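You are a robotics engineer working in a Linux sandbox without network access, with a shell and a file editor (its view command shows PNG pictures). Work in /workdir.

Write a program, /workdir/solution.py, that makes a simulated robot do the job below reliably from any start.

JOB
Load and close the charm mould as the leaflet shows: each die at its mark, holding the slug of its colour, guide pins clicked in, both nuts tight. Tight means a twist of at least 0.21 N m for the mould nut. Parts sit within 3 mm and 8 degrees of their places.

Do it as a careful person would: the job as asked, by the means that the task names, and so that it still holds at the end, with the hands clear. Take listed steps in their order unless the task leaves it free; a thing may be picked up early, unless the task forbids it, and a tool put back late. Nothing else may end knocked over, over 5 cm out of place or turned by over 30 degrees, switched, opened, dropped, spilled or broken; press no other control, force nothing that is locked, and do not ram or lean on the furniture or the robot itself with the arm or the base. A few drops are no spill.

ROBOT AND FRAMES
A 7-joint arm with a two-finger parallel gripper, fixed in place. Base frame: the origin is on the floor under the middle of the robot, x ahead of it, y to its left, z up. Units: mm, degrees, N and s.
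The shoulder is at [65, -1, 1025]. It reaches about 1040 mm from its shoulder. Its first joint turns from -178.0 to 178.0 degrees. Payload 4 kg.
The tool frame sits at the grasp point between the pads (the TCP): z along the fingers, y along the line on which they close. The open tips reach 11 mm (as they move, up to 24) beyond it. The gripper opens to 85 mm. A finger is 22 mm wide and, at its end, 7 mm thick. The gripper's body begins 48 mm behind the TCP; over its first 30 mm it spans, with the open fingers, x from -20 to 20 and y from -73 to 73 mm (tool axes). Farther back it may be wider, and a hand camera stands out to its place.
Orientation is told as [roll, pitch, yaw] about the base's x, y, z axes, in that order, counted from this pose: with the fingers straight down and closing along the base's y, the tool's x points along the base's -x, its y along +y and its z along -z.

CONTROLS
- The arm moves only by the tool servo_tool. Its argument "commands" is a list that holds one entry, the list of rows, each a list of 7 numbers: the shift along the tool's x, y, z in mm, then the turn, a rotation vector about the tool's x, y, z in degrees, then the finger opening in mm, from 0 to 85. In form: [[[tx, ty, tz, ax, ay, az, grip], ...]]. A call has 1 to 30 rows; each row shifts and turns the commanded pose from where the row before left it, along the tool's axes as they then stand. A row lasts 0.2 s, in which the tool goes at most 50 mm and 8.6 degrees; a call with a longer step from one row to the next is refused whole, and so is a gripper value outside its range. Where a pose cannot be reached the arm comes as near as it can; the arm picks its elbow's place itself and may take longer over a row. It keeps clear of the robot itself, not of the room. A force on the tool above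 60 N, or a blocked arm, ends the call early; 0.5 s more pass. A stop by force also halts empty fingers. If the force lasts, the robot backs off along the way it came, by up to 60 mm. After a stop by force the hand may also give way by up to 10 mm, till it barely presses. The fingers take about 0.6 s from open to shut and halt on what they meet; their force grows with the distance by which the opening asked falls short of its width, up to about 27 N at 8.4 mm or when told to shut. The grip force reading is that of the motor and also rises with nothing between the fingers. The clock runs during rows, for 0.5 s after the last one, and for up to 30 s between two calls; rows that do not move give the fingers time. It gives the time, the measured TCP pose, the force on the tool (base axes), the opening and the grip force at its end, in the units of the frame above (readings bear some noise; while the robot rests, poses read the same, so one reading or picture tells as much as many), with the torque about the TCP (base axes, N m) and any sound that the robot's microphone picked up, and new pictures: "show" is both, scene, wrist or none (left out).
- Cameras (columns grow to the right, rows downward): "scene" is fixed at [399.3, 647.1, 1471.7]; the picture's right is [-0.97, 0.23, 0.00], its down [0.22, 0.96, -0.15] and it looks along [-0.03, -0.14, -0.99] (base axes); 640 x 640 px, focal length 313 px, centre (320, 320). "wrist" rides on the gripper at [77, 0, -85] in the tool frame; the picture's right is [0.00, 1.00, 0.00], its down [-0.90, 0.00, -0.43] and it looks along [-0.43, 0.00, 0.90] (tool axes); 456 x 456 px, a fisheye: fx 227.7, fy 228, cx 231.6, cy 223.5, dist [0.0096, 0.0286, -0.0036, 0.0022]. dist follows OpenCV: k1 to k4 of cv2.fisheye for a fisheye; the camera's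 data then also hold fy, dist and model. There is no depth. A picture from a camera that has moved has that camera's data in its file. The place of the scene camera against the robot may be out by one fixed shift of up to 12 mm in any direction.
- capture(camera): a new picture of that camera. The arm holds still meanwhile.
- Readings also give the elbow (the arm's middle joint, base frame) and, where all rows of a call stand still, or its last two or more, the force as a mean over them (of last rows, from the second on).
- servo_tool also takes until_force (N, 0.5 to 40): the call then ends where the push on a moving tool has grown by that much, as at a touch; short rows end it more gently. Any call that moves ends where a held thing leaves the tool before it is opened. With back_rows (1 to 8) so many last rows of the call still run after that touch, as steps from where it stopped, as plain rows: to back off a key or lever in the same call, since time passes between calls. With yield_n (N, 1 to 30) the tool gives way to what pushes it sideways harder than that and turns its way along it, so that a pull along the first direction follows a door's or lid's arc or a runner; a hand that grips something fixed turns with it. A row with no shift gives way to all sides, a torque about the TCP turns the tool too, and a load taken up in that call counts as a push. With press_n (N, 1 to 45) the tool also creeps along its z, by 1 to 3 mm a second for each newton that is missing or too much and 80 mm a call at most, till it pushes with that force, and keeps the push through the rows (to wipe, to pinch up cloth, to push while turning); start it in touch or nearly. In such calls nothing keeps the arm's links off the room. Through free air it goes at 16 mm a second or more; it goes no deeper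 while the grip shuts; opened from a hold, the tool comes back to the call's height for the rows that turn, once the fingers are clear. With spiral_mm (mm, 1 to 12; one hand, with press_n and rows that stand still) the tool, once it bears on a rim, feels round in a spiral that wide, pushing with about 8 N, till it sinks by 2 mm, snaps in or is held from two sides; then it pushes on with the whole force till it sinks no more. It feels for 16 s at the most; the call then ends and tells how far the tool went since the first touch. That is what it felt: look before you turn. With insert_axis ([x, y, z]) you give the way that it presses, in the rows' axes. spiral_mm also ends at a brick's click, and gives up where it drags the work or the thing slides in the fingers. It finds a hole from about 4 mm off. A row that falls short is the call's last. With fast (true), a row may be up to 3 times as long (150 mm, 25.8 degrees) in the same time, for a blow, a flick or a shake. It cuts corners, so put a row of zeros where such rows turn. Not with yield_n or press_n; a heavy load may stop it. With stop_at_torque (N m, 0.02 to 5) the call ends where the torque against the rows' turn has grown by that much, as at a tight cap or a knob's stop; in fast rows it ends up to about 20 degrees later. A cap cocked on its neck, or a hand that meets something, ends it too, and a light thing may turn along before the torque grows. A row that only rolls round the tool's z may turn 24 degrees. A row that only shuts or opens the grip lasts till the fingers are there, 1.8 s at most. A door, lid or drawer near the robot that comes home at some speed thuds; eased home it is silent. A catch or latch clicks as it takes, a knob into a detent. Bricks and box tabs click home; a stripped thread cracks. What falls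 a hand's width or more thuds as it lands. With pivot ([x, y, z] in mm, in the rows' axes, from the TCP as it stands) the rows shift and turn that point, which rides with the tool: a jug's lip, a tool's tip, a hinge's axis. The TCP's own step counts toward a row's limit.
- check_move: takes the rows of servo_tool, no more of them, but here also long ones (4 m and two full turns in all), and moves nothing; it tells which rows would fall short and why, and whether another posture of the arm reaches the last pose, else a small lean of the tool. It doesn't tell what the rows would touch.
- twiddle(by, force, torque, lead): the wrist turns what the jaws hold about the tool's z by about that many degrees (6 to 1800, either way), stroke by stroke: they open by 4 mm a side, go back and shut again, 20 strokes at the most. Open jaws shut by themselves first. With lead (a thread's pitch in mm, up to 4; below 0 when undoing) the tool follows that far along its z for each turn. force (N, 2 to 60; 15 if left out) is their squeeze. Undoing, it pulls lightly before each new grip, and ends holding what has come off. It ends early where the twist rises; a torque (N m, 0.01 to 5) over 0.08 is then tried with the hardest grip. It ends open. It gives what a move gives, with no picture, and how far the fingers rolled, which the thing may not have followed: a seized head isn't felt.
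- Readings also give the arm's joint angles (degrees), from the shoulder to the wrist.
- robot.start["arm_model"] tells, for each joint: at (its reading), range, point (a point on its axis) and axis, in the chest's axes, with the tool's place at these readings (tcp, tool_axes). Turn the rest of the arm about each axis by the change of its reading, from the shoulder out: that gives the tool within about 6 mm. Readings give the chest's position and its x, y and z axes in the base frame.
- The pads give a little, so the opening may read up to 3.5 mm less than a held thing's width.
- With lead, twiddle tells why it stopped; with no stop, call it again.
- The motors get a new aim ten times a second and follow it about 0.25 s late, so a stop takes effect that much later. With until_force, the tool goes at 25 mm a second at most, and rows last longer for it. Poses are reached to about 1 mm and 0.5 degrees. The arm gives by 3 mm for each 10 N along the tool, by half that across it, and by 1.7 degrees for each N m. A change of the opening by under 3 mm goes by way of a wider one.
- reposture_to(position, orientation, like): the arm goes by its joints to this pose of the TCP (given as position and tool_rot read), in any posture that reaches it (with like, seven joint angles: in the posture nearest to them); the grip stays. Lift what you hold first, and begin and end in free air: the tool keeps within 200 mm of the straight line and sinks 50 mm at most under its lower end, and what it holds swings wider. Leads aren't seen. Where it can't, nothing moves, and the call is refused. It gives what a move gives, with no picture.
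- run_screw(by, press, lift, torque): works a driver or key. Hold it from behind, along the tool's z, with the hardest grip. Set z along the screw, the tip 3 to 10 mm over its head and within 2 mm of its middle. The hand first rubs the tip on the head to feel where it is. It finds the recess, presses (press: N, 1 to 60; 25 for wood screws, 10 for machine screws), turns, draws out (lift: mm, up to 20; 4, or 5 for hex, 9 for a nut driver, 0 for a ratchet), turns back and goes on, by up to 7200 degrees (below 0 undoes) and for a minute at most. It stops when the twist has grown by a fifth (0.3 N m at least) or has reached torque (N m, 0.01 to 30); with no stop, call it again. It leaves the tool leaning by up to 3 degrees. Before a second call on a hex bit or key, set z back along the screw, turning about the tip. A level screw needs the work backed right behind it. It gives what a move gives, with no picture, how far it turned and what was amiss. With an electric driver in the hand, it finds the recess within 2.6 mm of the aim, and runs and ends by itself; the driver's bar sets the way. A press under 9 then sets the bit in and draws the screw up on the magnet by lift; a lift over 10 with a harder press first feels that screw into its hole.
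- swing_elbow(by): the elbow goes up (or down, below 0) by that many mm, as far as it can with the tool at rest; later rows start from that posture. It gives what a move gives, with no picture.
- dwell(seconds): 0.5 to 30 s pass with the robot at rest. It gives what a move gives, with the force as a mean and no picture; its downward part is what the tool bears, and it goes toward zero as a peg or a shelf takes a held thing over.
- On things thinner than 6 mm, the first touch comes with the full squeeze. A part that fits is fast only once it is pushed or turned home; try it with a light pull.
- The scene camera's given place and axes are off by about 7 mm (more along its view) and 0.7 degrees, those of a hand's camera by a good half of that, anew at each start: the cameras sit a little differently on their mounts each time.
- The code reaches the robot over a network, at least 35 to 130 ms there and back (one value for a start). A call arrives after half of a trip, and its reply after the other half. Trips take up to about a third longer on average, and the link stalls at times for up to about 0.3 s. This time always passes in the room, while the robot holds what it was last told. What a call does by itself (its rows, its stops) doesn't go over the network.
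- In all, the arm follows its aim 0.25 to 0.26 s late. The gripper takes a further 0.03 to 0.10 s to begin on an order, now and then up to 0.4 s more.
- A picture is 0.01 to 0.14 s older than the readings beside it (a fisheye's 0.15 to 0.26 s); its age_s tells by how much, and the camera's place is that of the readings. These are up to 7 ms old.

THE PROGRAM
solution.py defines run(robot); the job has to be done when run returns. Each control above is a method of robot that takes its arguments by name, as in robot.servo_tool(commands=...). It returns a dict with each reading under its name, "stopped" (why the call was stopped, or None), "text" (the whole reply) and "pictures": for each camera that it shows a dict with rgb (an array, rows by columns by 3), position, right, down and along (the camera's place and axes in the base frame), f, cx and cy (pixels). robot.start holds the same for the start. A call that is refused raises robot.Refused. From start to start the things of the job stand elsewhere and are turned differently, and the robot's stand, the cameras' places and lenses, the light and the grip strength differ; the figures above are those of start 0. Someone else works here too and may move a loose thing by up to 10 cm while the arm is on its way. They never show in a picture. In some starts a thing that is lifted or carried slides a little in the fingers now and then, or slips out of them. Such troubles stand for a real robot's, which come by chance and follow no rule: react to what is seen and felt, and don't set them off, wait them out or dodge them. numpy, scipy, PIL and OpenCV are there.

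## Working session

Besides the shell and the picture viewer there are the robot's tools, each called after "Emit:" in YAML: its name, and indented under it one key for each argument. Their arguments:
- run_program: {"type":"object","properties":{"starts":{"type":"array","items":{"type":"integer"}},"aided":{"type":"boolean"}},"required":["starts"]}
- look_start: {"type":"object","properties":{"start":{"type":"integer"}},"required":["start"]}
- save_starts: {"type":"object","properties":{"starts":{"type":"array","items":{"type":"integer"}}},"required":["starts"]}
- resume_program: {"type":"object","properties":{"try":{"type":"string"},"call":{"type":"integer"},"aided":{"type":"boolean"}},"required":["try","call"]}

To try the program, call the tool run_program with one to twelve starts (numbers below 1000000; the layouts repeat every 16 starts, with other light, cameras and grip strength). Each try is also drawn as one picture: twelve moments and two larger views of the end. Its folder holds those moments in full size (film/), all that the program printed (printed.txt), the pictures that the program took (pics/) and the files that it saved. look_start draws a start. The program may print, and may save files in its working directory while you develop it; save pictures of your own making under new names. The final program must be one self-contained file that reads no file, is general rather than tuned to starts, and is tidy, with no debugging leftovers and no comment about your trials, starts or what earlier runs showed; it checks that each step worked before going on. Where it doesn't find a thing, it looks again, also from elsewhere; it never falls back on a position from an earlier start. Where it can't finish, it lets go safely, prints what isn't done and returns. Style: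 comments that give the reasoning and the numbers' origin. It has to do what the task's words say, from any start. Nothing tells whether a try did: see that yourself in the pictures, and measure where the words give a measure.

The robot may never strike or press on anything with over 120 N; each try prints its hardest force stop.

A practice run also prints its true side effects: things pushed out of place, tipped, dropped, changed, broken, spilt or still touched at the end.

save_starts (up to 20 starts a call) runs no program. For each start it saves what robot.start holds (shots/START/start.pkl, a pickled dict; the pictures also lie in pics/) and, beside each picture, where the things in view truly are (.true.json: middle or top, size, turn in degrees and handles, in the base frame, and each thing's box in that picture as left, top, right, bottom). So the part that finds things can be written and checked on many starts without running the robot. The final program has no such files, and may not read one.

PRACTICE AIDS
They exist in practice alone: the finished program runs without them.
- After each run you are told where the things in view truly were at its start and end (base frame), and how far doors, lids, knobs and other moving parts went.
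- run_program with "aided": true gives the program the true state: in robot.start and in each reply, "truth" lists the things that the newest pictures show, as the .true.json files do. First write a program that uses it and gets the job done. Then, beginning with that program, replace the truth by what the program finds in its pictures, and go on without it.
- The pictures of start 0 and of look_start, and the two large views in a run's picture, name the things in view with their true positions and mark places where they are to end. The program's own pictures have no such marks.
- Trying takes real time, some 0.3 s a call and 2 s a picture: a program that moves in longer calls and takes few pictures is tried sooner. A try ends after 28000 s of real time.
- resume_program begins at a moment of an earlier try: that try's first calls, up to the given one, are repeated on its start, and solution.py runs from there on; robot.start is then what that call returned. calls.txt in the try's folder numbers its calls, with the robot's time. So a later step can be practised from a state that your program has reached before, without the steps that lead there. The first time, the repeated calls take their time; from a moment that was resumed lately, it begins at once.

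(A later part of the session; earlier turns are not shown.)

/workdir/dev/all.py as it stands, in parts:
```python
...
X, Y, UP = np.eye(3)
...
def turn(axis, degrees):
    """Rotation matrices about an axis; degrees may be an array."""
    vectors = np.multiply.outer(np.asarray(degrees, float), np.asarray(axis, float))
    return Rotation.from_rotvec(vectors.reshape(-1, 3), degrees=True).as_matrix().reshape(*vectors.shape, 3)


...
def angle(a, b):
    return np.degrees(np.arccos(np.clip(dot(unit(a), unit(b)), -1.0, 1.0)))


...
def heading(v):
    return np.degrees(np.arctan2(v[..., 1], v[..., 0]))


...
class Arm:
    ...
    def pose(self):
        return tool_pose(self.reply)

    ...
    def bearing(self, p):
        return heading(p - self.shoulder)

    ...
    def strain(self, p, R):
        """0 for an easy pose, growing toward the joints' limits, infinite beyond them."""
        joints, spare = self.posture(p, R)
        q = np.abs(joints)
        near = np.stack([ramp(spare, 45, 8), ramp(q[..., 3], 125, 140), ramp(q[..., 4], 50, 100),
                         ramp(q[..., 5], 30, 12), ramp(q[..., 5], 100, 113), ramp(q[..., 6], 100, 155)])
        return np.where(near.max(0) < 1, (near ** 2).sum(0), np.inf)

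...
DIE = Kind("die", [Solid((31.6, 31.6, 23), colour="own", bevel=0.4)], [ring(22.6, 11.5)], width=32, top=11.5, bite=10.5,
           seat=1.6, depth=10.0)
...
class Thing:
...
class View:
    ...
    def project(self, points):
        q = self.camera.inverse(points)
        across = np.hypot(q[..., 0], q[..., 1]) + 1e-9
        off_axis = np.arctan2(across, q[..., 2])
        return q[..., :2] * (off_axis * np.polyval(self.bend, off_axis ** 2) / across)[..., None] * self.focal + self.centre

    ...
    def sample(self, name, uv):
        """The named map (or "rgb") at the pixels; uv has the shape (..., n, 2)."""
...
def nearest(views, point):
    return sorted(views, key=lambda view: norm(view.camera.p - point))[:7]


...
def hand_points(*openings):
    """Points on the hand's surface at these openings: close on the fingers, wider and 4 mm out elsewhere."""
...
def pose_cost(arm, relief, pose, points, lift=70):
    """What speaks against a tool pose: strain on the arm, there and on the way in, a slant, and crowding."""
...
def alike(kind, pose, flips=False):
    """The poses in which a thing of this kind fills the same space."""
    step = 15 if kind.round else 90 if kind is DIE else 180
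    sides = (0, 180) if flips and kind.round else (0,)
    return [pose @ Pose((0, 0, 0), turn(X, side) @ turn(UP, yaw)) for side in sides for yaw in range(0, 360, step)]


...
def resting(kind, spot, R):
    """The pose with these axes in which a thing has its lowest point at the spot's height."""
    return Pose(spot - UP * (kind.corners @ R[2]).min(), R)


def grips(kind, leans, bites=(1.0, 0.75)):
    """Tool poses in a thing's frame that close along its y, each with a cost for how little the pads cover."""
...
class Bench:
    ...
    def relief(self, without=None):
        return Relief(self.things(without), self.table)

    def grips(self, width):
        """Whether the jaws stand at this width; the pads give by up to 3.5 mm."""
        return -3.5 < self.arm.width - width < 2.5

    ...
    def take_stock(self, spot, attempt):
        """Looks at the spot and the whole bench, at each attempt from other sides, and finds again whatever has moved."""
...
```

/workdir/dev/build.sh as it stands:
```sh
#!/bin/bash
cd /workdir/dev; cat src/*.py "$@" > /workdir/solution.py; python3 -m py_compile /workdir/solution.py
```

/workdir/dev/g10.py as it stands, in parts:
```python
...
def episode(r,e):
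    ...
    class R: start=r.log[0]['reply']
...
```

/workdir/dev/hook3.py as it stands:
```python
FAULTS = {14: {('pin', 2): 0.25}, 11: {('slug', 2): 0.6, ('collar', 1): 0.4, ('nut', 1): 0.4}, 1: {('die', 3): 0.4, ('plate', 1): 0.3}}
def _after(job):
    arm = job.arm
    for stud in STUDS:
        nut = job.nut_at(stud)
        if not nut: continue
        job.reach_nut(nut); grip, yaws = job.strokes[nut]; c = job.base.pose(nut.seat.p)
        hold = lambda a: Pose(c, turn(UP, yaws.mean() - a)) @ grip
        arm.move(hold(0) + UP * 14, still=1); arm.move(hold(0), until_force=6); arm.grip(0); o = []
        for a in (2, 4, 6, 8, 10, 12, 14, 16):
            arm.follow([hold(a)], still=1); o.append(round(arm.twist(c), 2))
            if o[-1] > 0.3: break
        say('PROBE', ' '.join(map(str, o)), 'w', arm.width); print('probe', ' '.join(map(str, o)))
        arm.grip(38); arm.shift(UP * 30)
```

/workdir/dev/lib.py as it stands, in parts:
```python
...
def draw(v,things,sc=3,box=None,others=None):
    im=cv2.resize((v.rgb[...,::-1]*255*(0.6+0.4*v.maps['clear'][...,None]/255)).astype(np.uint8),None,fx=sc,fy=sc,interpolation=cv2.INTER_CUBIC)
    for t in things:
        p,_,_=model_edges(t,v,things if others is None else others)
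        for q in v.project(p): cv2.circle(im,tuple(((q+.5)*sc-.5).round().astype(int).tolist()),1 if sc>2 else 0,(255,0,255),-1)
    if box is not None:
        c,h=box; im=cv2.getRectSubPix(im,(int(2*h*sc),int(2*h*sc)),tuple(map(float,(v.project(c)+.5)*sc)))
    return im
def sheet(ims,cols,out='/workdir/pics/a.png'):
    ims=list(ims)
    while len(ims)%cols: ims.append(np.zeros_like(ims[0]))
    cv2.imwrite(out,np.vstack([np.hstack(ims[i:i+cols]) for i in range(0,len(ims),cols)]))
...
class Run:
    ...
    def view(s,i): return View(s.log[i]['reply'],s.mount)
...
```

```bash
cd /workdir/dev; cat > w17.py <<'EOF'
from v2 import *
rng=np.random.default_rng(1)
r=Run('015_start86'); j,V,T,more=episode(r,0); j.take_stock(np.zeros(3),0)
K=DIE
spot=j.board.pose([rng.uniform(-150,60),rng.uniform(-60,60),4.5]); R=turn(UP,rng.uniform(0,360))@turn(Y,90)
t=Thing(K,resting(K,spot,R),'red'); j.parts.append(t); rel=j.relief(t)
print(t.pose.p,j.arm.bearing(t.pose.p),heading(R[:,2]))
sp=j.board.pose((25,50,4.5))
stands=[resting(K, sp, turn(UP, yaw) @ turn(Y, tip)) for yaw in range(0, 360, 30) for tip in (-25, 25)]
for g,w in grips(K,(45,-45,57,-57,68,-68)):
    pk=[p@g for p in alike(K,t.pose,True)]; pts=hand_points(32,43)
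    print(round(angle(g.R[:,2],-UP)),round(w,2),[(round(angle(p.R[:,2],-UP)),round(pose_cost(j.arm,rel,p,pts),1),round(float(j.arm.strain(p.p,p.R)),1)) for p in pk if angle(p.R[:,2],-UP)<70],round(min(pose_cost(j.arm,rel,s@g,hand_points(32,39)) for s in stands),1))
EOF
python3 w17.py | awk 'NR%3==1'
```

```text
[481.94 422.26 804.55] 45.014752429233816 51.897460579068145
45 1.84 [(45, inf, inf)] 0.3
45 3.2 [(45, inf, inf)] 0.3
45 2.87 [(45, inf, inf)] 0.3
45 1.84 [(45, inf, inf)] 0.3
45 3.2 [(45, inf, inf)] 0.3
45 2.87 [(45, inf, inf)] 0.3
57 2.22 [(33, inf, inf)] 0.6
57 1.59 [(33, inf, inf)] 0.6
57 2.75 [(33, inf, inf)] 0.6
57 2.75 [(33, inf, inf)] 0.6
68 2.0 [(22, inf, inf)] 1.5
68 3.07 [(22, inf, inf)] 1.4
68 2.5 [(22, inf, inf)] 1.4
68 2.44 [(22, inf, inf)] 1.2
68 1.5 [(22, inf, inf)] 1.2
```

```bash
cd /workdir/dev; sed -i "s/^FAULTS = .*/FAULTS = {3: {('slug', 3): 0.5, ('collar', 2): 0.5}, 4: {('die', 2): 0.5, ('nut', 1): 0.5}, 7: {('pin', 1): 0.3}, 10: {('plate', 1): 0.3, ('slug', 1): 0.3}, 12: {('collar', 1): 0.3, ('die', 4): 0.7}}/" hook3.py; ./build.sh hook.py hook1.py hook2.py hook3.py; rm -rf src_v4; cp -r src src_v4; cat g5.py | head -40
```

```text
from fake import *
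import lib
for s in map(int,sys.argv[1:]):
    r=fake_robot(s); j=Job(r)
    T=json.load(open(f'/workdir/shots/{s}/pics/000_scene.true.json'))['things']; TT=[t for t in map(thing_of,T) if t]
    j.base=[t for t in TT if t.kind is BASE][0]; j.parts=[t for t in TT if t.kind is not BASE]; j.table=780.; j.base.marks=COLOURS
    for t,c in zip([t for t in TT if t.kind is SLUG],COLOURS): t.colour=c
    pl=[t for t in TT if t.kind is PLATE][0]; R=turn(UP,-45); c=pl.pose.p-R@[-45,60,0]; c[2]=784.5; j.board=Thing(BOARD,Pose(c,R))
    lib.View=lambda reply,m:type('V',(),dict(tool=tool_pose(reply),camera=tool_pose(reply),project=lambda s,p:p[:,:2]))()
    def ff(t,*a,**k): t.score=1; return 1
    lib.fit=ff; out=[]
    f0=Job.fetch; 
    def fetch(t,seat):
        r.held=t.kind.width; t0=time.time(); o=f0(j,t,seat); out.append(f'{t.kind.name[:3]} l{angle(j.arm.aim.R[:,2],-UP):.0f} {time.time()-t0:.0f}s'); return o
    j.fetch=fetch
    def lower(goal): j.arm.move(goal); j.arm.heard='snap'; return 0
    j.lower=lower
    j.survey=lambda a:None; j.take_stock=lambda *a:None
    j.parts=[t for t in j.parts if t.kind is not PIN]+[Thing(PIN,Pose(p)) for p in socket_places(j.board)]
    p0=j.play; cnt=[0]
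    def play(n):
        z=n.seat.p[2]; p0(n); n.seat.p[2]=z; g,y=j.strokes[n]; out.append(f'STROKE l{angle(g.R[:,2],-UP):.0f} {np.ptp(y)}'); cnt[0]+=1; return 3 if cnt[0]==3 else 0
    j.play=play; s0=j.screw
    def screw(n,d):
        s0(n,d); out.append(f'scr{d:.0f}'); return 10 if d==135 else None
    j.screw=screw
    j.work(); print(s,round(r.clock),' | '.join(out))
```

Emit:
run_program:
  starts: [99,100,103,106,108,109]
  aided: true

```text
start 99: the program ran to its end; ended at 1669 s after 443 calls; force stops 0; side effects: none; picture: runs/016_start99/film.png
truly, at the start (base frame, mm): mould base middle [246.0, 616.0, 822.0], turned -16.0 degrees; heart die middle [435.0, 329.0, 800.0], turned -46.0 degrees; plastic slug middle [421.0, 451.0, 796.0], turned -45.0 degrees; star die middle [349.0, 444.0, 800.0], turned -45.0 degrees; plastic slug middle [495.0, 378.0, 796.0], turned -45.0 degrees; flower die middle [485.0, 308.0, 800.0], turned -45.0 degrees; plastic slug middle [384.0, 488.0, 796.0], turned -45.0 degrees; butterfly die middle [394.0, 399.0, 800.0], turned -45.0 degrees; plastic slug middle [458.0, 415.0, 796.0], turned -45.0 degrees; pressure plate middle [520.0, 463.0, 814.0], turned -45.0 degrees; steel collar middle [335.0, 379.0, 785.0], turned -122.0 degrees; steel collar middle [381.0, 346.0, 785.0], turned -121.0 degrees; guide pin middle [661.0, 336.0, 817.0], turned -45.0 degrees; mould nut middle [462.0, 247.0, 785.0], turned -64.0 degrees; guide pin middle [622.0, 297.0, 817.0], turned -45.0 degrees; mould nut middle [515.0, 194.0, 785.0], turned -89.0 degrees
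truly, at the end (base frame, mm): mould base middle [246.0, 616.0, 822.0], turned -16.0 degrees; heart die middle [177.0, 635.0, 807.0], turned -16.0 degrees; plastic slug middle [178.0, 634.0, 821.0], turned -44.0 degrees; star die middle [224.0, 622.0, 807.0], turned -16.0 degrees; plastic slug middle [224.0, 621.0, 821.0], turned -44.0 degrees; flower die middle [269.0, 609.0, 807.0], turned -16.0 degrees; plastic slug middle [269.0, 610.0, 821.0], turned 63.0 degrees; butterfly die middle [315.0, 596.0, 807.0], turned -16.0 degrees; plastic slug middle [315.0, 596.0, 821.0], turned -49.0 degrees; pressure plate middle [520.0, 463.0, 814.0], turned -45.0 degrees; steel collar middle [335.0, 379.0, 785.0], turned -122.0 degrees; steel collar middle [381.0, 346.0, 785.0], turned -121.0 degrees; guide pin middle [148.0, 665.0, 824.0], turned -59.0 degrees; mould nut middle [462.0, 247.0, 785.0], turned -64.0 degrees; guide pin middle [514.0, 409.0, 794.0], turned 29.0 degrees; mould nut middle [515.0, 194.0, 785.0], turned -89.0 degrees
Setback: the blue slug slipped out.
Setback: the pin slipped out.
Setback: the jaws did not close on the pin.
Setback: there is no room to grip the pin.
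Setback: there is no room to grip the pin.
Setback: there is no room to grip the pin.
Setback: the pin is not to be seen.
Setback: the pin is not to be seen.
Setback: there is no room to grip the pin.
Setback: there is no room to grip the pin.
Setback: there is no room to grip the pin.
Setback: there is no room to grip the pin.
Setback: there is no room to grip the pin.
Setback: the pin is not to be seen.
Not done: a pin, a plate, a collar, a collar, a nut, a nut, tightening the nuts.

start 100: the program ran to its end; ended at 1249 s after 755 calls; force stops 0; side effects: none; picture: runs/016_start100/film.png
truly, at the start (base frame, mm): mould base middle [143.0, 578.0, 822.0], turned -62.0 degrees; heart die middle [298.0, 283.0, 800.0], turned -45.0 degrees; plastic slug middle [280.0, 381.0, 796.0], turned -45.0 degrees; star die middle [154.0, 339.0, 791.0], turned -154.0 degrees; plastic slug middle [353.0, 307.0, 796.0], turned -45.0 degrees; flower die middle [344.0, 238.0, 800.0], turned -45.0 degrees; plastic slug middle [252.0, 427.0, 796.0], turned 164.0 degrees; butterfly die middle [210.0, 295.0, 791.0], turned -17.0 degrees; plastic slug middle [317.0, 344.0, 796.0], turned -45.0 degrees; pressure plate middle [378.0, 393.0, 814.0], turned -45.0 degrees; steel collar middle [417.0, 265.0, 794.0], turned 172.0 degrees; steel collar middle [454.0, 202.0, 794.0], turned -85.0 degrees; guide pin middle [520.0, 265.0, 817.0], turned -45.0 degrees; mould nut middle [297.0, 182.0, 785.0], turned 18.0 degrees; guide pin middle [481.0, 226.0, 817.0], turned -45.0 degrees; mould nut middle [421.0, 164.0, 794.0], turned 31.0 degrees
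truly, at the end (base frame, mm): mould base middle [143.0, 578.0, 822.0], turned -63.0 degrees; pressure plate middle [143.0, 577.0, 844.0], turned -63.0 degrees; steel collar middle [77.0, 669.0, 842.0], turned 162.0 degrees; guide pin middle [111.0, 683.0, 824.0], turned -47.0 degrees; mould nut middle [77.0, 669.0, 852.0], turned -31.0 degrees; mould nut middle [209.0, 486.0, 852.0], turned -27.0 degrees; rose charm middle [389.0, 623.0, 785.0], turned -45.0 degrees; heart charm middle [417.0, 574.0, 785.0], turned -45.0 degrees; mould parts board middle [368.0, 318.0, 791.0], turned -45.0 degrees; star charm middle [445.0, 617.0, 784.0], turned -45.0 degrees; flower charm middle [379.0, 730.0, 816.0], turned -44.0 degrees; freeform charm middle [372.0, 735.0, 809.0], turned -45.0 degrees; flower charm middle [363.0, 745.0, 817.0], turned -47.0 degrees; flower charm middle [449.0, 658.0, 783.0], turned -45.0 degrees; flower charm middle [400.0, 727.0, 809.0], turned -44.0 degrees; bottle top middle [143.0, 779.0, 791.0], turned -22.0 degrees
Setback: the yellow die slipped out.
Setback: the nut slipped out.
probe -0.13 -0.18 0.04 0.28 0.46
probe 0.37

start 103: the program ran to its end; ended at 1617 s after 446 calls; force stops 0; side effects: cap dish was pushed out of place; cap blue was pushed out of place; cap red was pushed out of place; cap purple was pushed out of place; cap green was pushed out of place; cap yellow was pushed out of place; picture: runs/016_start103/film.png
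truly, at the start (base frame, mm): mould base middle [224.0, 672.0, 822.0], turned -131.0 degrees; heart die middle [347.0, 320.0, 797.0], turned -105.0 degrees; plastic slug middle [351.0, 451.0, 796.0], turned -45.0 degrees; star die middle [224.0, 458.0, 796.0], turned -57.0 degrees; plastic slug middle [424.0, 378.0, 796.0], turned -45.0 degrees; flower die middle [414.0, 308.0, 800.0], turned -45.0 degrees; plastic slug middle [299.0, 496.0, 796.0], turned -59.0 degrees; butterfly die middle [298.0, 369.0, 797.0], turned 128.0 degrees; plastic slug middle [387.0, 415.0, 796.0], turned -45.0 degrees; pressure plate middle [449.0, 463.0, 814.0], turned -45.0 degrees; steel collar middle [636.0, 354.0, 785.0], turned -149.0 degrees; steel collar middle [390.0, 246.0, 785.0], turned -159.0 degrees; guide pin middle [590.0, 336.0, 817.0], turned -45.0 degrees; mould nut middle [461.0, 267.0, 794.0], turned -45.0 degrees; guide pin middle [551.0, 297.0, 817.0], turned -45.0 degrees; mould nut middle [443.0, 214.0, 785.0], turned -166.0 degrees
truly, at the end (base frame, mm): mould base middle [225.0, 671.0, 822.0], turned -131.0 degrees; heart die middle [272.0, 725.0, 809.0], turned 49.0 degrees; plastic slug middle [271.0, 725.0, 823.0], turned -34.0 degrees; star die middle [240.0, 690.0, 808.0], turned -131.0 degrees; plastic slug middle [240.0, 690.0, 822.0], turned -44.0 degrees; flower die middle [210.0, 653.0, 808.0], turned -41.0 degrees; plastic slug middle [209.0, 653.0, 822.0], turned -60.0 degrees; butterfly die middle [177.0, 617.0, 808.0], turned 139.0 degrees; plastic slug middle [177.0, 616.0, 822.0], turned -41.0 degrees; pressure plate middle [449.0, 463.0, 814.0], turned -45.0 degrees; steel collar middle [636.0, 354.0, 785.0], turned -149.0 degrees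; steel collar middle [390.0, 246.0, 785.0], turned -159.0 degrees; guide pin middle [300.0, 774.0, 812.0], turned 157.0 degrees; mould nut middle [461.0, 267.0, 794.0], turned -45.0 degrees; guide pin middle [311.0, 739.0, 825.0], turned -13.0 degrees; mould nut middle [443.0, 214.0, 785.0], turned -166.0 degrees
Setback: the pin slipped out.
Setback: the pin had to be set aside first.
Setback: the pin slipped out.
Setback: the arm was stopped: stopped in row 2: the force on the tool changed by as much as was asked; the commanded pose now lies on the row's line, as far along as the tool got.
Setback: there is no place to look from.
Setback: the pin is not to be seen.
Setback: the pin slipped out.
Setback: the pin is not to be seen.
Setback: the pin is not to be seen.
Setback: the arm was stopped: stopped in row 2: the force on the tool changed by as much as was asked; the commanded pose now lies on the row's line, as far along as the tool got.
Setback: the arm was stopped: stopped in row 2: the force on the tool changed by as much as was asked; the commanded pose now lies on the row's line, as far along as the tool got.
Setback: the pin is not where it was.
Setback: there is no place to look from.
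Not done: a pin, a plate, a collar, a collar, a nut, a nut, tightening the nuts.

start 106: the program ran to its end; ended at 1118 s after 367 calls; force stops 0; side effects: none; picture: runs/016_start106/film.png
truly, at the start (base frame, mm): mould base middle [169.0, 569.0, 822.0], turned 29.0 degrees; heart die middle [445.0, 213.0, 800.0], turned 173.0 degrees; plastic slug middle [386.0, 345.0, 796.0], turned -45.0 degrees; star die middle [298.0, 279.0, 791.0], turned -165.0 degrees; plastic slug middle [460.0, 272.0, 796.0], turned -45.0 degrees; flower die middle [464.0, 107.0, 791.0], turned 158.0 degrees; plastic slug middle [349.0, 382.0, 796.0], turned -45.0 degrees; butterfly die middle [362.0, 240.0, 798.0], turned 68.0 degrees; plastic slug middle [423.0, 308.0, 796.0], turned -45.0 degrees; pressure plate middle [484.0, 357.0, 814.0], turned -45.0 degrees; steel collar middle [280.0, 418.0, 785.0], turned 101.0 degrees; steel collar middle [650.0, 270.0, 785.0], turned 26.0 degrees; guide pin middle [626.0, 230.0, 817.0], turned -45.0 degrees; mould nut middle [496.0, 161.0, 794.0], turned -45.0 degrees; guide pin middle [587.0, 191.0, 817.0], turned -45.0 degrees; mould nut middle [537.0, 120.0, 794.0], turned -45.0 degrees
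truly, at the end (base frame, mm): mould base middle [169.0, 569.0, 822.0], turned 29.0 degrees; heart die middle [106.0, 535.0, 807.0], turned 118.0 degrees; plastic slug middle [106.0, 535.0, 821.0], turned -89.0 degrees; star die middle [148.0, 558.0, 807.0], turned -151.0 degrees; plastic slug middle [148.0, 558.0, 821.0], turned -49.0 degrees; flower die middle [190.0, 581.0, 807.0], turned 118.0 degrees; plastic slug middle [190.0, 581.0, 821.0], turned -39.0 degrees; butterfly die middle [232.0, 604.0, 807.0], turned 28.0 degrees; plastic slug middle [231.0, 604.0, 821.0], turned -55.0 degrees; pressure plate middle [401.0, 398.0, 812.0], turned -78.0 degrees; steel collar middle [277.0, 419.0, 785.0], turned 103.0 degrees; steel collar middle [650.0, 270.0, 785.0], turned 26.0 degrees; guide pin middle [273.0, 605.0, 824.0], turned -46.0 degrees; mould nut middle [496.0, 161.0, 794.0], turned -45.0 degrees; guide pin middle [64.0, 536.0, 824.0], turned -32.0 degrees; mould nut middle [537.0, 120.0, 794.0], turned -45.0 degrees
Setback: the red slug slipped out.
Setback: the jaws did not close on the green slug.
Setback: the plate slipped out.
Setback: the plate is not to be seen.
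Setback: the plate is not to be seen.
Setback: the plate is not to be seen.
Setback: the plate is not to be seen.
Setback: the plate is not to be seen.
Setback: the plate is not to be seen.
Setback: the plate is not to be seen.
Not done: a plate, a collar, a collar, a nut, a nut, tightening the nuts.

start 108: the program ran to its end; ended at 1752 s after 469 calls; force stops 0; side effects: md collar0 on the floor; tongs was pushed out of place; picture: runs/016_start108/film.png
truly, at the start (base frame, mm): mould base middle [320.0, 569.0, 822.0], turned 30.0 degrees; heart die middle [471.0, 215.0, 796.0], turned 136.0 degrees; plastic slug middle [469.0, 340.0, 796.0], turned 177.0 degrees; star die middle [396.0, 339.0, 800.0], turned -44.0 degrees; plastic slug middle [544.0, 276.0, 796.0], turned -44.0 degrees; flower die middle [522.0, 187.0, 800.0], turned 126.0 degrees; plastic slug middle [431.0, 384.0, 796.0], turned -44.0 degrees; butterfly die middle [442.0, 281.0, 800.0], turned -10.0 degrees; plastic slug middle [519.0, 316.0, 796.0], turned 66.0 degrees; pressure plate middle [566.0, 362.0, 814.0], turned -44.0 degrees; steel collar middle [315.0, 384.0, 785.0], turned -4.0 degrees; steel collar middle [368.0, 414.0, 785.0], turned -36.0 degrees; guide pin middle [711.0, 238.0, 817.0], turned -44.0 degrees; mould nut middle [550.0, 95.0, 785.0], turned -158.0 degrees; guide pin middle [673.0, 198.0, 817.0], turned -44.0 degrees; mould nut middle [625.0, 126.0, 794.0], turned -44.0 degrees
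truly, at the end (base frame, mm): mould base middle [320.0, 569.0, 822.0], turned 30.0 degrees; pressure plate middle [319.0, 569.0, 844.0], turned -150.0 degrees; steel collar middle [232.0, 499.0, 842.0], turned -40.0 degrees; guide pin middle [423.0, 607.0, 825.0], turned -28.0 degrees; mould nut middle [550.0, 95.0, 785.0], turned -158.0 degrees; guide pin middle [216.0, 533.0, 824.0], turned -44.0 degrees; mould nut middle [625.0, 126.0, 794.0], turned -44.0 degrees; bottle top middle [320.0, 743.0, 791.0], turned -22.0 degrees; bottle top middle [293.0, 770.0, 791.0], turned -45.0 degrees; bottle top middle [345.0, 769.0, 791.0], turned 24.0 degrees; steel cap dish middle [332.0, 782.0, 789.0], turned -45.0 degrees; bottle top middle [319.0, 796.0, 791.0], turned 1.0 degrees; bottle top middle [371.0, 794.0, 791.0], turned 70.0 degrees; bottle top middle [344.0, 821.0, 791.0], turned 47.0 degrees; flower charm middle [532.0, 731.0, 816.0], turned -59.0 degrees; flower charm middle [540.0, 710.0, 817.0], turned -47.0 degrees
slid yellow die [-0.2 -0.1 -3.2] err[ 0.3 -0.8  0.1] tilt 0/0 yaw0.1
Setback: the green die slipped out.
Setback: the green die is not where it was.
Setback: the collar slipped out.
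Setback: the collar is not where it was.
Setback: the collar is not to be seen.
Setback: the collar is not to be seen.
Setback: the collar is not to be seen.
Setback: the collar is not to be seen.
Setback: the collar is not to be seen.
Setback: the collar is not to be seen.
Setback: the collar is not to be seen.
Not done: a collar, a nut, a nut, tightening the nuts.

start 109: the program ran to its end; ended at 983 s after 558 calls; force stops 0; side effects: none; picture: runs/016_start109/film.png
truly, at the start (base frame, mm): mould base middle [268.0, 649.0, 822.0], turned -134.0 degrees; heart die middle [369.0, 283.0, 800.0], turned -45.0 degrees; plastic slug middle [351.0, 381.0, 796.0], turned -45.0 degrees; star die middle [207.0, 375.0, 791.0], turned -86.0 degrees; plastic slug middle [414.0, 301.0, 796.0], turned -114.0 degrees; flower die middle [431.0, 241.0, 800.0], turned -30.0 degrees; plastic slug middle [314.0, 417.0, 796.0], turned -45.0 degrees; butterfly die middle [336.0, 337.0, 800.0], turned 55.0 degrees; plastic slug middle [387.0, 344.0, 796.0], turned -45.0 degrees; pressure plate middle [449.0, 393.0, 814.0], turned -45.0 degrees; steel collar middle [306.0, 552.0, 785.0], turned -4.0 degrees; steel collar middle [620.0, 298.0, 785.0], turned -98.0 degrees; guide pin middle [590.0, 265.0, 817.0], turned -45.0 degrees; mould nut middle [461.0, 197.0, 794.0], turned -45.0 degrees; guide pin middle [551.0, 226.0, 817.0], turned -45.0 degrees; mould nut middle [438.0, 124.0, 785.0], turned 129.0 degrees
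truly, at the end (base frame, mm): mould base middle [269.0, 653.0, 822.0], turned -134.0 degrees; pressure plate middle [270.0, 653.0, 844.0], turned -133.0 degrees; guide pin middle [180.0, 589.0, 824.0], turned -45.0 degrees; mould nut middle [204.0, 560.0, 852.0], turned 83.0 degrees; bottle top middle [214.0, 779.0, 791.0], turned -22.0 degrees; bottle top middle [187.0, 805.0, 791.0], turned -45.0 degrees; bottle top middle [239.0, 804.0, 791.0], turned 24.0 degrees; steel cap dish middle [226.0, 818.0, 789.0], turned -45.0 degrees; rose charm middle [460.0, 623.0, 785.0], turned -45.0 degrees; bottle top middle [213.0, 831.0, 791.0], turned 1.0 degrees; heart charm middle [488.0, 574.0, 785.0], turned -45.0 degrees; star charm middle [515.0, 617.0, 784.0], turned -45.0 degrees; flower charm middle [519.0, 658.0, 783.0], turned -45.0 degrees; white tub middle [473.0, 768.0, 800.0], turned -45.0 degrees; mould parts board middle [439.0, 318.0, 791.0], turned -45.0 degrees; flower charm middle [543.0, 642.0, 783.0], turned -45.0 degrees
probe 0.29 0.14 0.18 0.14 0.15 0.02 0.03 0.01
probe -0.14 0.02 0.24 0.29 0.36
```

```bash
cd /workdir/dev; cat dg.py; grep -n -E "^[<>]|^  [a-z]|^   [a-z]" /workdir/runs/016_start99/dbg.txt | grep -v "^[0-9]*:    \[" | awk -F: '$1>380' | cut -c1-170 | grep -E "pin|SETBACK|stock|INJECT" | head -70
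```

```text
import sys,re,glob
f=glob.glob(f'/workdir/runs/{sys.argv[1]}*/dbg.txt')[0]; L=open(f).read().split('\n')
def sh(l):
    l=re.sub(r"'stopped in row (\d+)': .(the force on the tool changed|it sank|the torque against|[^,}]{0,40})[^}]*",lambda m:f'STOP{m[1]} {m[2][:22] if "force on" not in m[2] else "f"}',l)
    l=l.replace("'the tool went since the first touch'",'went').replace("'","").replace('servo','').replace(', ',',').replace('until_force: ','uf').replace('stop_at_torque: ','sat')
    if 'T' not in sys.argv: l=re.sub(r' T \[[^]]*\]','',l)
    return re.sub(r' j3 \S+','',re.sub(r' +',' ',l))
if len(sys.argv)==2:
    o=''
    for l in L:
        if l[:1] in '<>' and l:
            l=re.sub(r'cpu \S+','',l)
            if l[0]=='>': o+=('\n' if re.search('fetch|stock|reach_nut|INJ',l) else '')+(' '+l[2:].replace('call ','@') if re.search('fetch|stock|reach_nut|INJ|push',l) else '')
            else: o+=' '+' '.join(l.split()[2:])
        elif l.startswith('END'): o+='\n'+l
    print(re.sub(r' +',' ',o))
else:
    on=False
    for l in L:
        m=re.match(r'\s+\[(\d+)\]',l)
        if m: on=int(sys.argv[2])<=int(m[1])<=int(sys.argv[3])
        if on and not l.startswith('> '): print(sh(l))
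382:> stock [165.46 563.23 790.99] 2 call 223
397:< stock cpu 26.73 15
406:   pin 0.78 err[-0.   0.7  0.7] tilt 1/0
407:   pin 0.71 err[0.4 1.6 1. ] tilt 90/90
408:> fetch pin call 239
409:< fetch SETBACK there is no room to grip the pin
413:> stock [317.19 587.96 790.99] 3 call 240
429:< stock cpu 21.8 15
438:   pin 0.82 err[-0.2  0.4  1. ] tilt 1/0
439:   pin 0.69 err[0.3 1.3 1. ] tilt 90/90
440:> fetch pin call 257
441:< fetch SETBACK there is no room to grip the pin
445:> stock [317.73 590.05 790.99] 4 call 258
472:< stock cpu 46.02 14
481:   pin 0.78 err[ 0.1  0.7 -1.3] tilt 1/0
482:> fetch pin call 286
484:  hover pin 0.62 moved [-0.23 -0.5  -0.  ] err[-0.2  0.2 -1.3] tilt 1/0
492:  grip pin [-0.1  -0.02 -0.05] [ 0.  0. -0.] err[-0.5 -0.  -0.5] tilt 0/1
503:> confirm pin call 299
509:> stock [150.22 668.78 790.99] 0 call 300
535:< stock cpu 52.58 14
547:> stock [  2.91 688.15 790.99] 1 call 328
569:< stock cpu 46.65 15
578:   pin 0.69 err[0.2 1.7 1. ] tilt 90/90
579:> fetch pin call 351
580:< fetch SETBACK there is no room to grip the pin
584:> stock [513.69 210.69 790.99] 2 call 352
596:< stock cpu 25.53 15
605:   pin 0.69 err[0.5 1.6 1. ] tilt 90/90
606:> fetch pin call 365
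607:< fetch SETBACK there is no room to grip the pin
611:> stock [317.31 589.54 790.99] 3 call 366
638:< stock cpu 54.55 15
647:   pin 0.70 err[0.6 1.7 1. ] tilt 90/90
648:> fetch pin call 394
649:< fetch SETBACK there is no room to grip the pin
653:> stock [354.14 431.57 790.99] 4 call 395
678:< stock cpu 60.2 15
687:   pin 0.67 err[0.6 1.5 1. ] tilt 90/90
688:> fetch pin call 421
689:< fetch SETBACK there is no room to grip the pin
693:> stock [338.9  392.26 790.99] 5 call 422
708:< stock cpu 23.47 15
717:   pin 0.69 err[0.4 1.4 1. ] tilt 90/90
718:> fetch pin call 438
719:< fetch SETBACK there is no room to grip the pin
723:> stock [317.85 589.07 790.99] 6 call 439
751:< stock cpu 79.18 14
```

View /workdir/runs/016_start99/film.png

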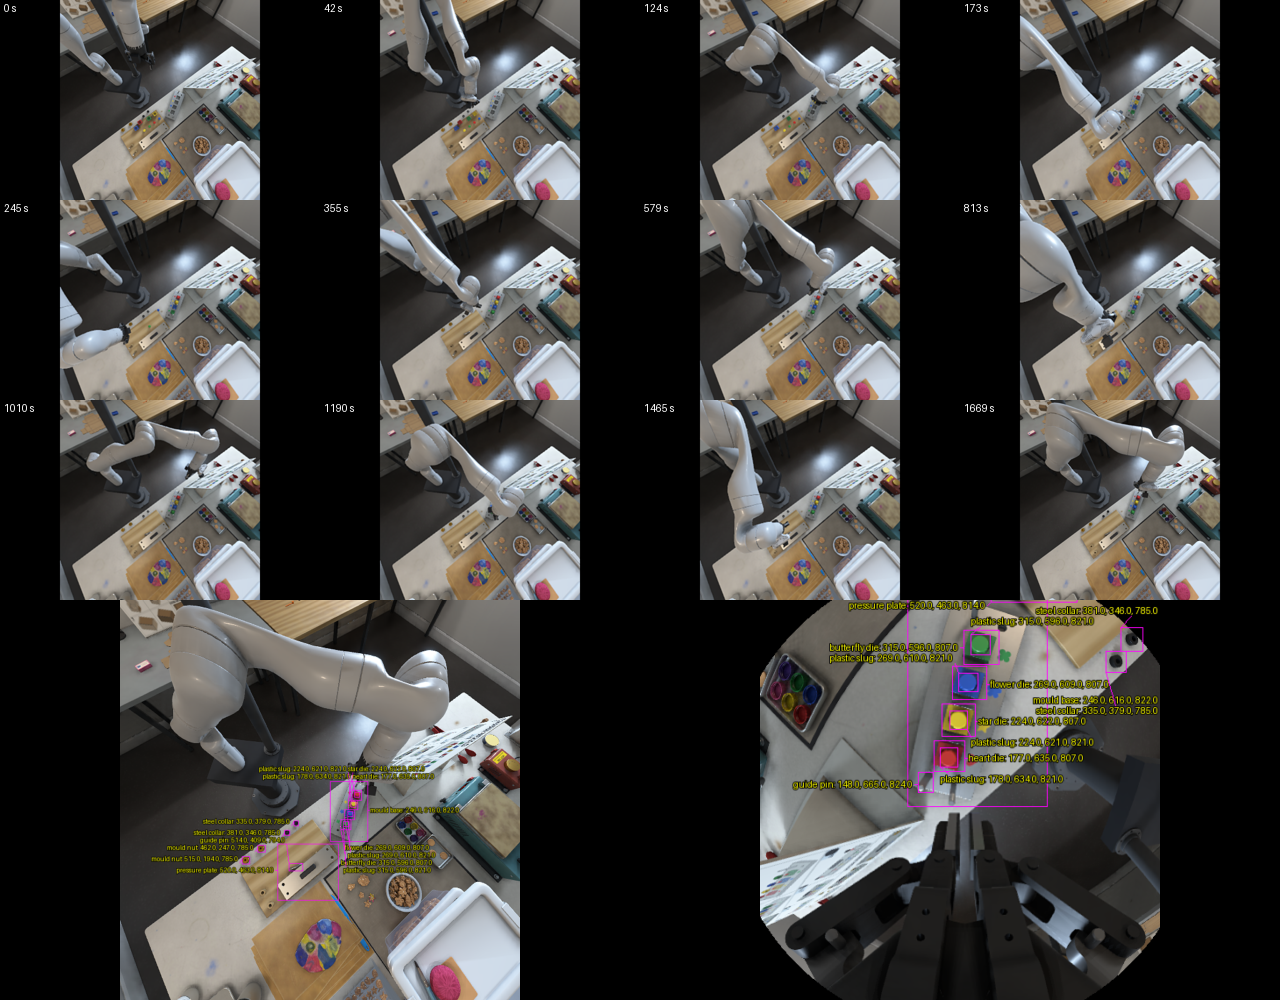

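```bash
cd /workdir/dev; cat > w18.py <<'EOF'
from v2 import *
rows=[]
for a in sys.argv[1:]:
    name,x,y,z,lo,hi,h=a.split(':'); r=Run(name); p=np.array([x,y,z],float)
    V=[r.view(i) for i in r.pics if int(lo)<=i<=int(hi)]
    vs=[v for v in V if v.sample('clear',v.project(p[None]))[0]>.99]
    for v in (nearest(vs,p)*4)[:4]: rows.append(cv2.resize(draw(v,[],3,(p,int(h))),(330,330)))
sheet(rows,4)
EOF
python3 w18.py 016_start99:514:409:794:223:240:60 016_start106:401:398:812:250:367:130 016_start103:300:774:812:400:446:70; python3 dg.py 016_start99 190 222 | cut -c1-200
```

```text
 [190] 460.1 2 [498.1,394.6,829.1] [-0.4,15.0,-152.2] F [0.1,-0.3,-0.7] w 63.9 
 [191] 461.5 2 {uf5} [498.0,394.8,814.4] [-0.4,15.0,-152.2] F [-0.2,-0.6,-0.5] w 63.9 
 [192] 467.1 1 [497.7,396.4,817.8] [-0.4,15.3,-152.0] F [-1.31,0.66,4.23] w 0.0 
 [193] 469.0 1 [497.4,396.1,817.6] [-0.4,15.2,-152.0] F [-0.17,-0.08,0.05] w 64.4 
< fetch SETBACK the jaws did not close on the pin
 [194] 470.6 5 [497.5,395.2,898.2] [-0.1,14.8,-152.0] F [-0.4,1.0,0.2] w 64.4 
< free_hand cpu 0.01 
 [196] 472.4 5 [506.3,387.7,873.1] [0.0,-0.2,-160.0] F [0.08,-0.15,0.01] w 6.1 PIC
 [197] 474.7 6 [407.0,347.2,865.9] [0.1,24.9,-160.3] F [-0.16,-0.09,0.03] w 6.1 PIC
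 [198] 476.9 6 [459.6,301.6,874.1] [0.5,-0.2,-160.2] F [0.03,-0.06,0.34] w 6.1 PIC
 [199] 480.5 13 [499.9,286.4,912.3] [0.2,0.1,119.8] F [0.22,0.23,-0.2] w 6.1 PIC
 [200] 484.0 13 [555.2,296.7,912.8] [0.4,0.0,-160.3] F [0.03,-0.07,-0.18] w 6.1 PIC
 [201] 487.1 11 [425.9,277.1,888.7] [0.0,24.5,-100.3] F [-0.44,-0.18,0.14] w 6.1 PIC
 [202] 490.4 repos [425.7,277.5,888.6] [-0.3,24.5,-100.5] F [0.3,0.4,-0.4] w 6.1 
 [203] 492.7 8 [461.7,378.7,915.4] [0.3,0.4,-139.8] F [0.1,0.11,0.64] w 6.1 PIC
 [204] 495.7 repos [462.1,378.6,915.7] [0.2,0.2,-139.9] F [-0.1,0.0,-0.9] w 6.1 
 [205] 498.0 8 [290.7,416.8,889.5] [-0.3,25.3,180.0] F [-0.11,-0.11,0.16] w 6.1 PIC
 [206] 501.4 repos [290.5,416.4,889.3] [0.0,25.3,-179.6] F [-1.1,-0.3,-0.3] w 6.1 
 [207] 504.7 13 [394.3,451.2,915.5] [-0.3,0.4,-100.3] F [-0.15,-0.02,0.07] w 6.1 PIC
 [208] 508.3 13 [318.5,589.2,921.9] [0.1,0.3,-20.4] F [-0.25,0.14,0.17] w 6.1 PIC
 [209] 516.7 repos [318.0,589.3,921.5] [0.0,0.0,-20.5] F [0.6,0.0,-0.1] w 6.1 
 [210] 519.8 12 [511.1,388.2,1094.8] [-0.3,0.5,-79.1] F [0.48,-0.27,0.27] w 6.1 PIC
 [211] 523.9 17 [178.3,546.0,1097.0] [26.9,-14.5,34.5] F [-0.52,-0.08,-0.06] w 6.1 PIC
 [212] 526.4 9 [429.8,368.3,1094.6] [0.2,-19.6,0.1] F [0.69,-0.17,0.14] w 6.1 PIC
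 [213] 529.3 11 [381.7,458.2,1094.8] [-0.2,0.1,-64.8] F [0.17,0.04,0.26] w 6.1 PIC
 [214] 532.4 12 [433.5,443.0,1095.0] [-0.3,22.0,-140.0] F [0.17,0.02,-0.11] w 6.1 PIC
 [215] 534.5 repos [433.2,443.0,1095.2] [-0.3,22.1,-140.0] F [0.9,-0.1,0.9] w 6.1 
 [216] 537.9 14 [512.2,211.4,1094.6] [0.2,0.1,125.1] F [0.28,-0.19,0.34] w 6.1 PIC
 [217] 542.8 19 [171.9,637.1,894.0] [-0.2,-0.2,-100.0] F [0.07,0.88,-0.13] w 6.1 PIC
 [218] 543.9 1 [172.0,638.2,907.9] [-0.2,-0.1,-100.0] F [0.5,0.1,-0.6] w 6.1 
 [219] 546.1 7 [106.5,566.6,870.0] [-0.2,24.8,-120.2] F [0.09,-0.15,-0.15] w 6.1 PIC
 [220] 548.3 6 [165.5,563.3,893.6] [0.0,-0.2,-120.1] F [0.06,-0.29,0.19] w 6.1 PIC
< stock cpu 34.64 15
 base 0.80 err[-0.8 -0.6 1.1] tilt 0/0 yaw0.3
 board 0.64 -
 leaflet 0.71 -
 plate 0.77 err[-1. 0.6 0.3] tilt 0/0 yaw0.2
 nut 0.83 err[0.7 0.1 1.5] tilt 0/0
 nut 0.84 err[-0. 0.2 1.4] tilt 0/0
 collar 0.85 err[-0.4 -0.3 1. ] tilt 0/0
 collar 0.81 err[-0.3 -0.1 1. ] tilt 0/0
 pin 0.80 err[-0. 0.5 0.5] tilt 1/0
 pin 0.69 err[0.1 1.3 0.9] tilt 90/90
< fetch SETBACK there is no room to grip the pin
 [222] 579.1 1 [165.2,564.0,905.3] [0.0,-0.2,-120.1] F [1.4,0.4,0.1] w 6.1 
< free_hand cpu 0.02 
```

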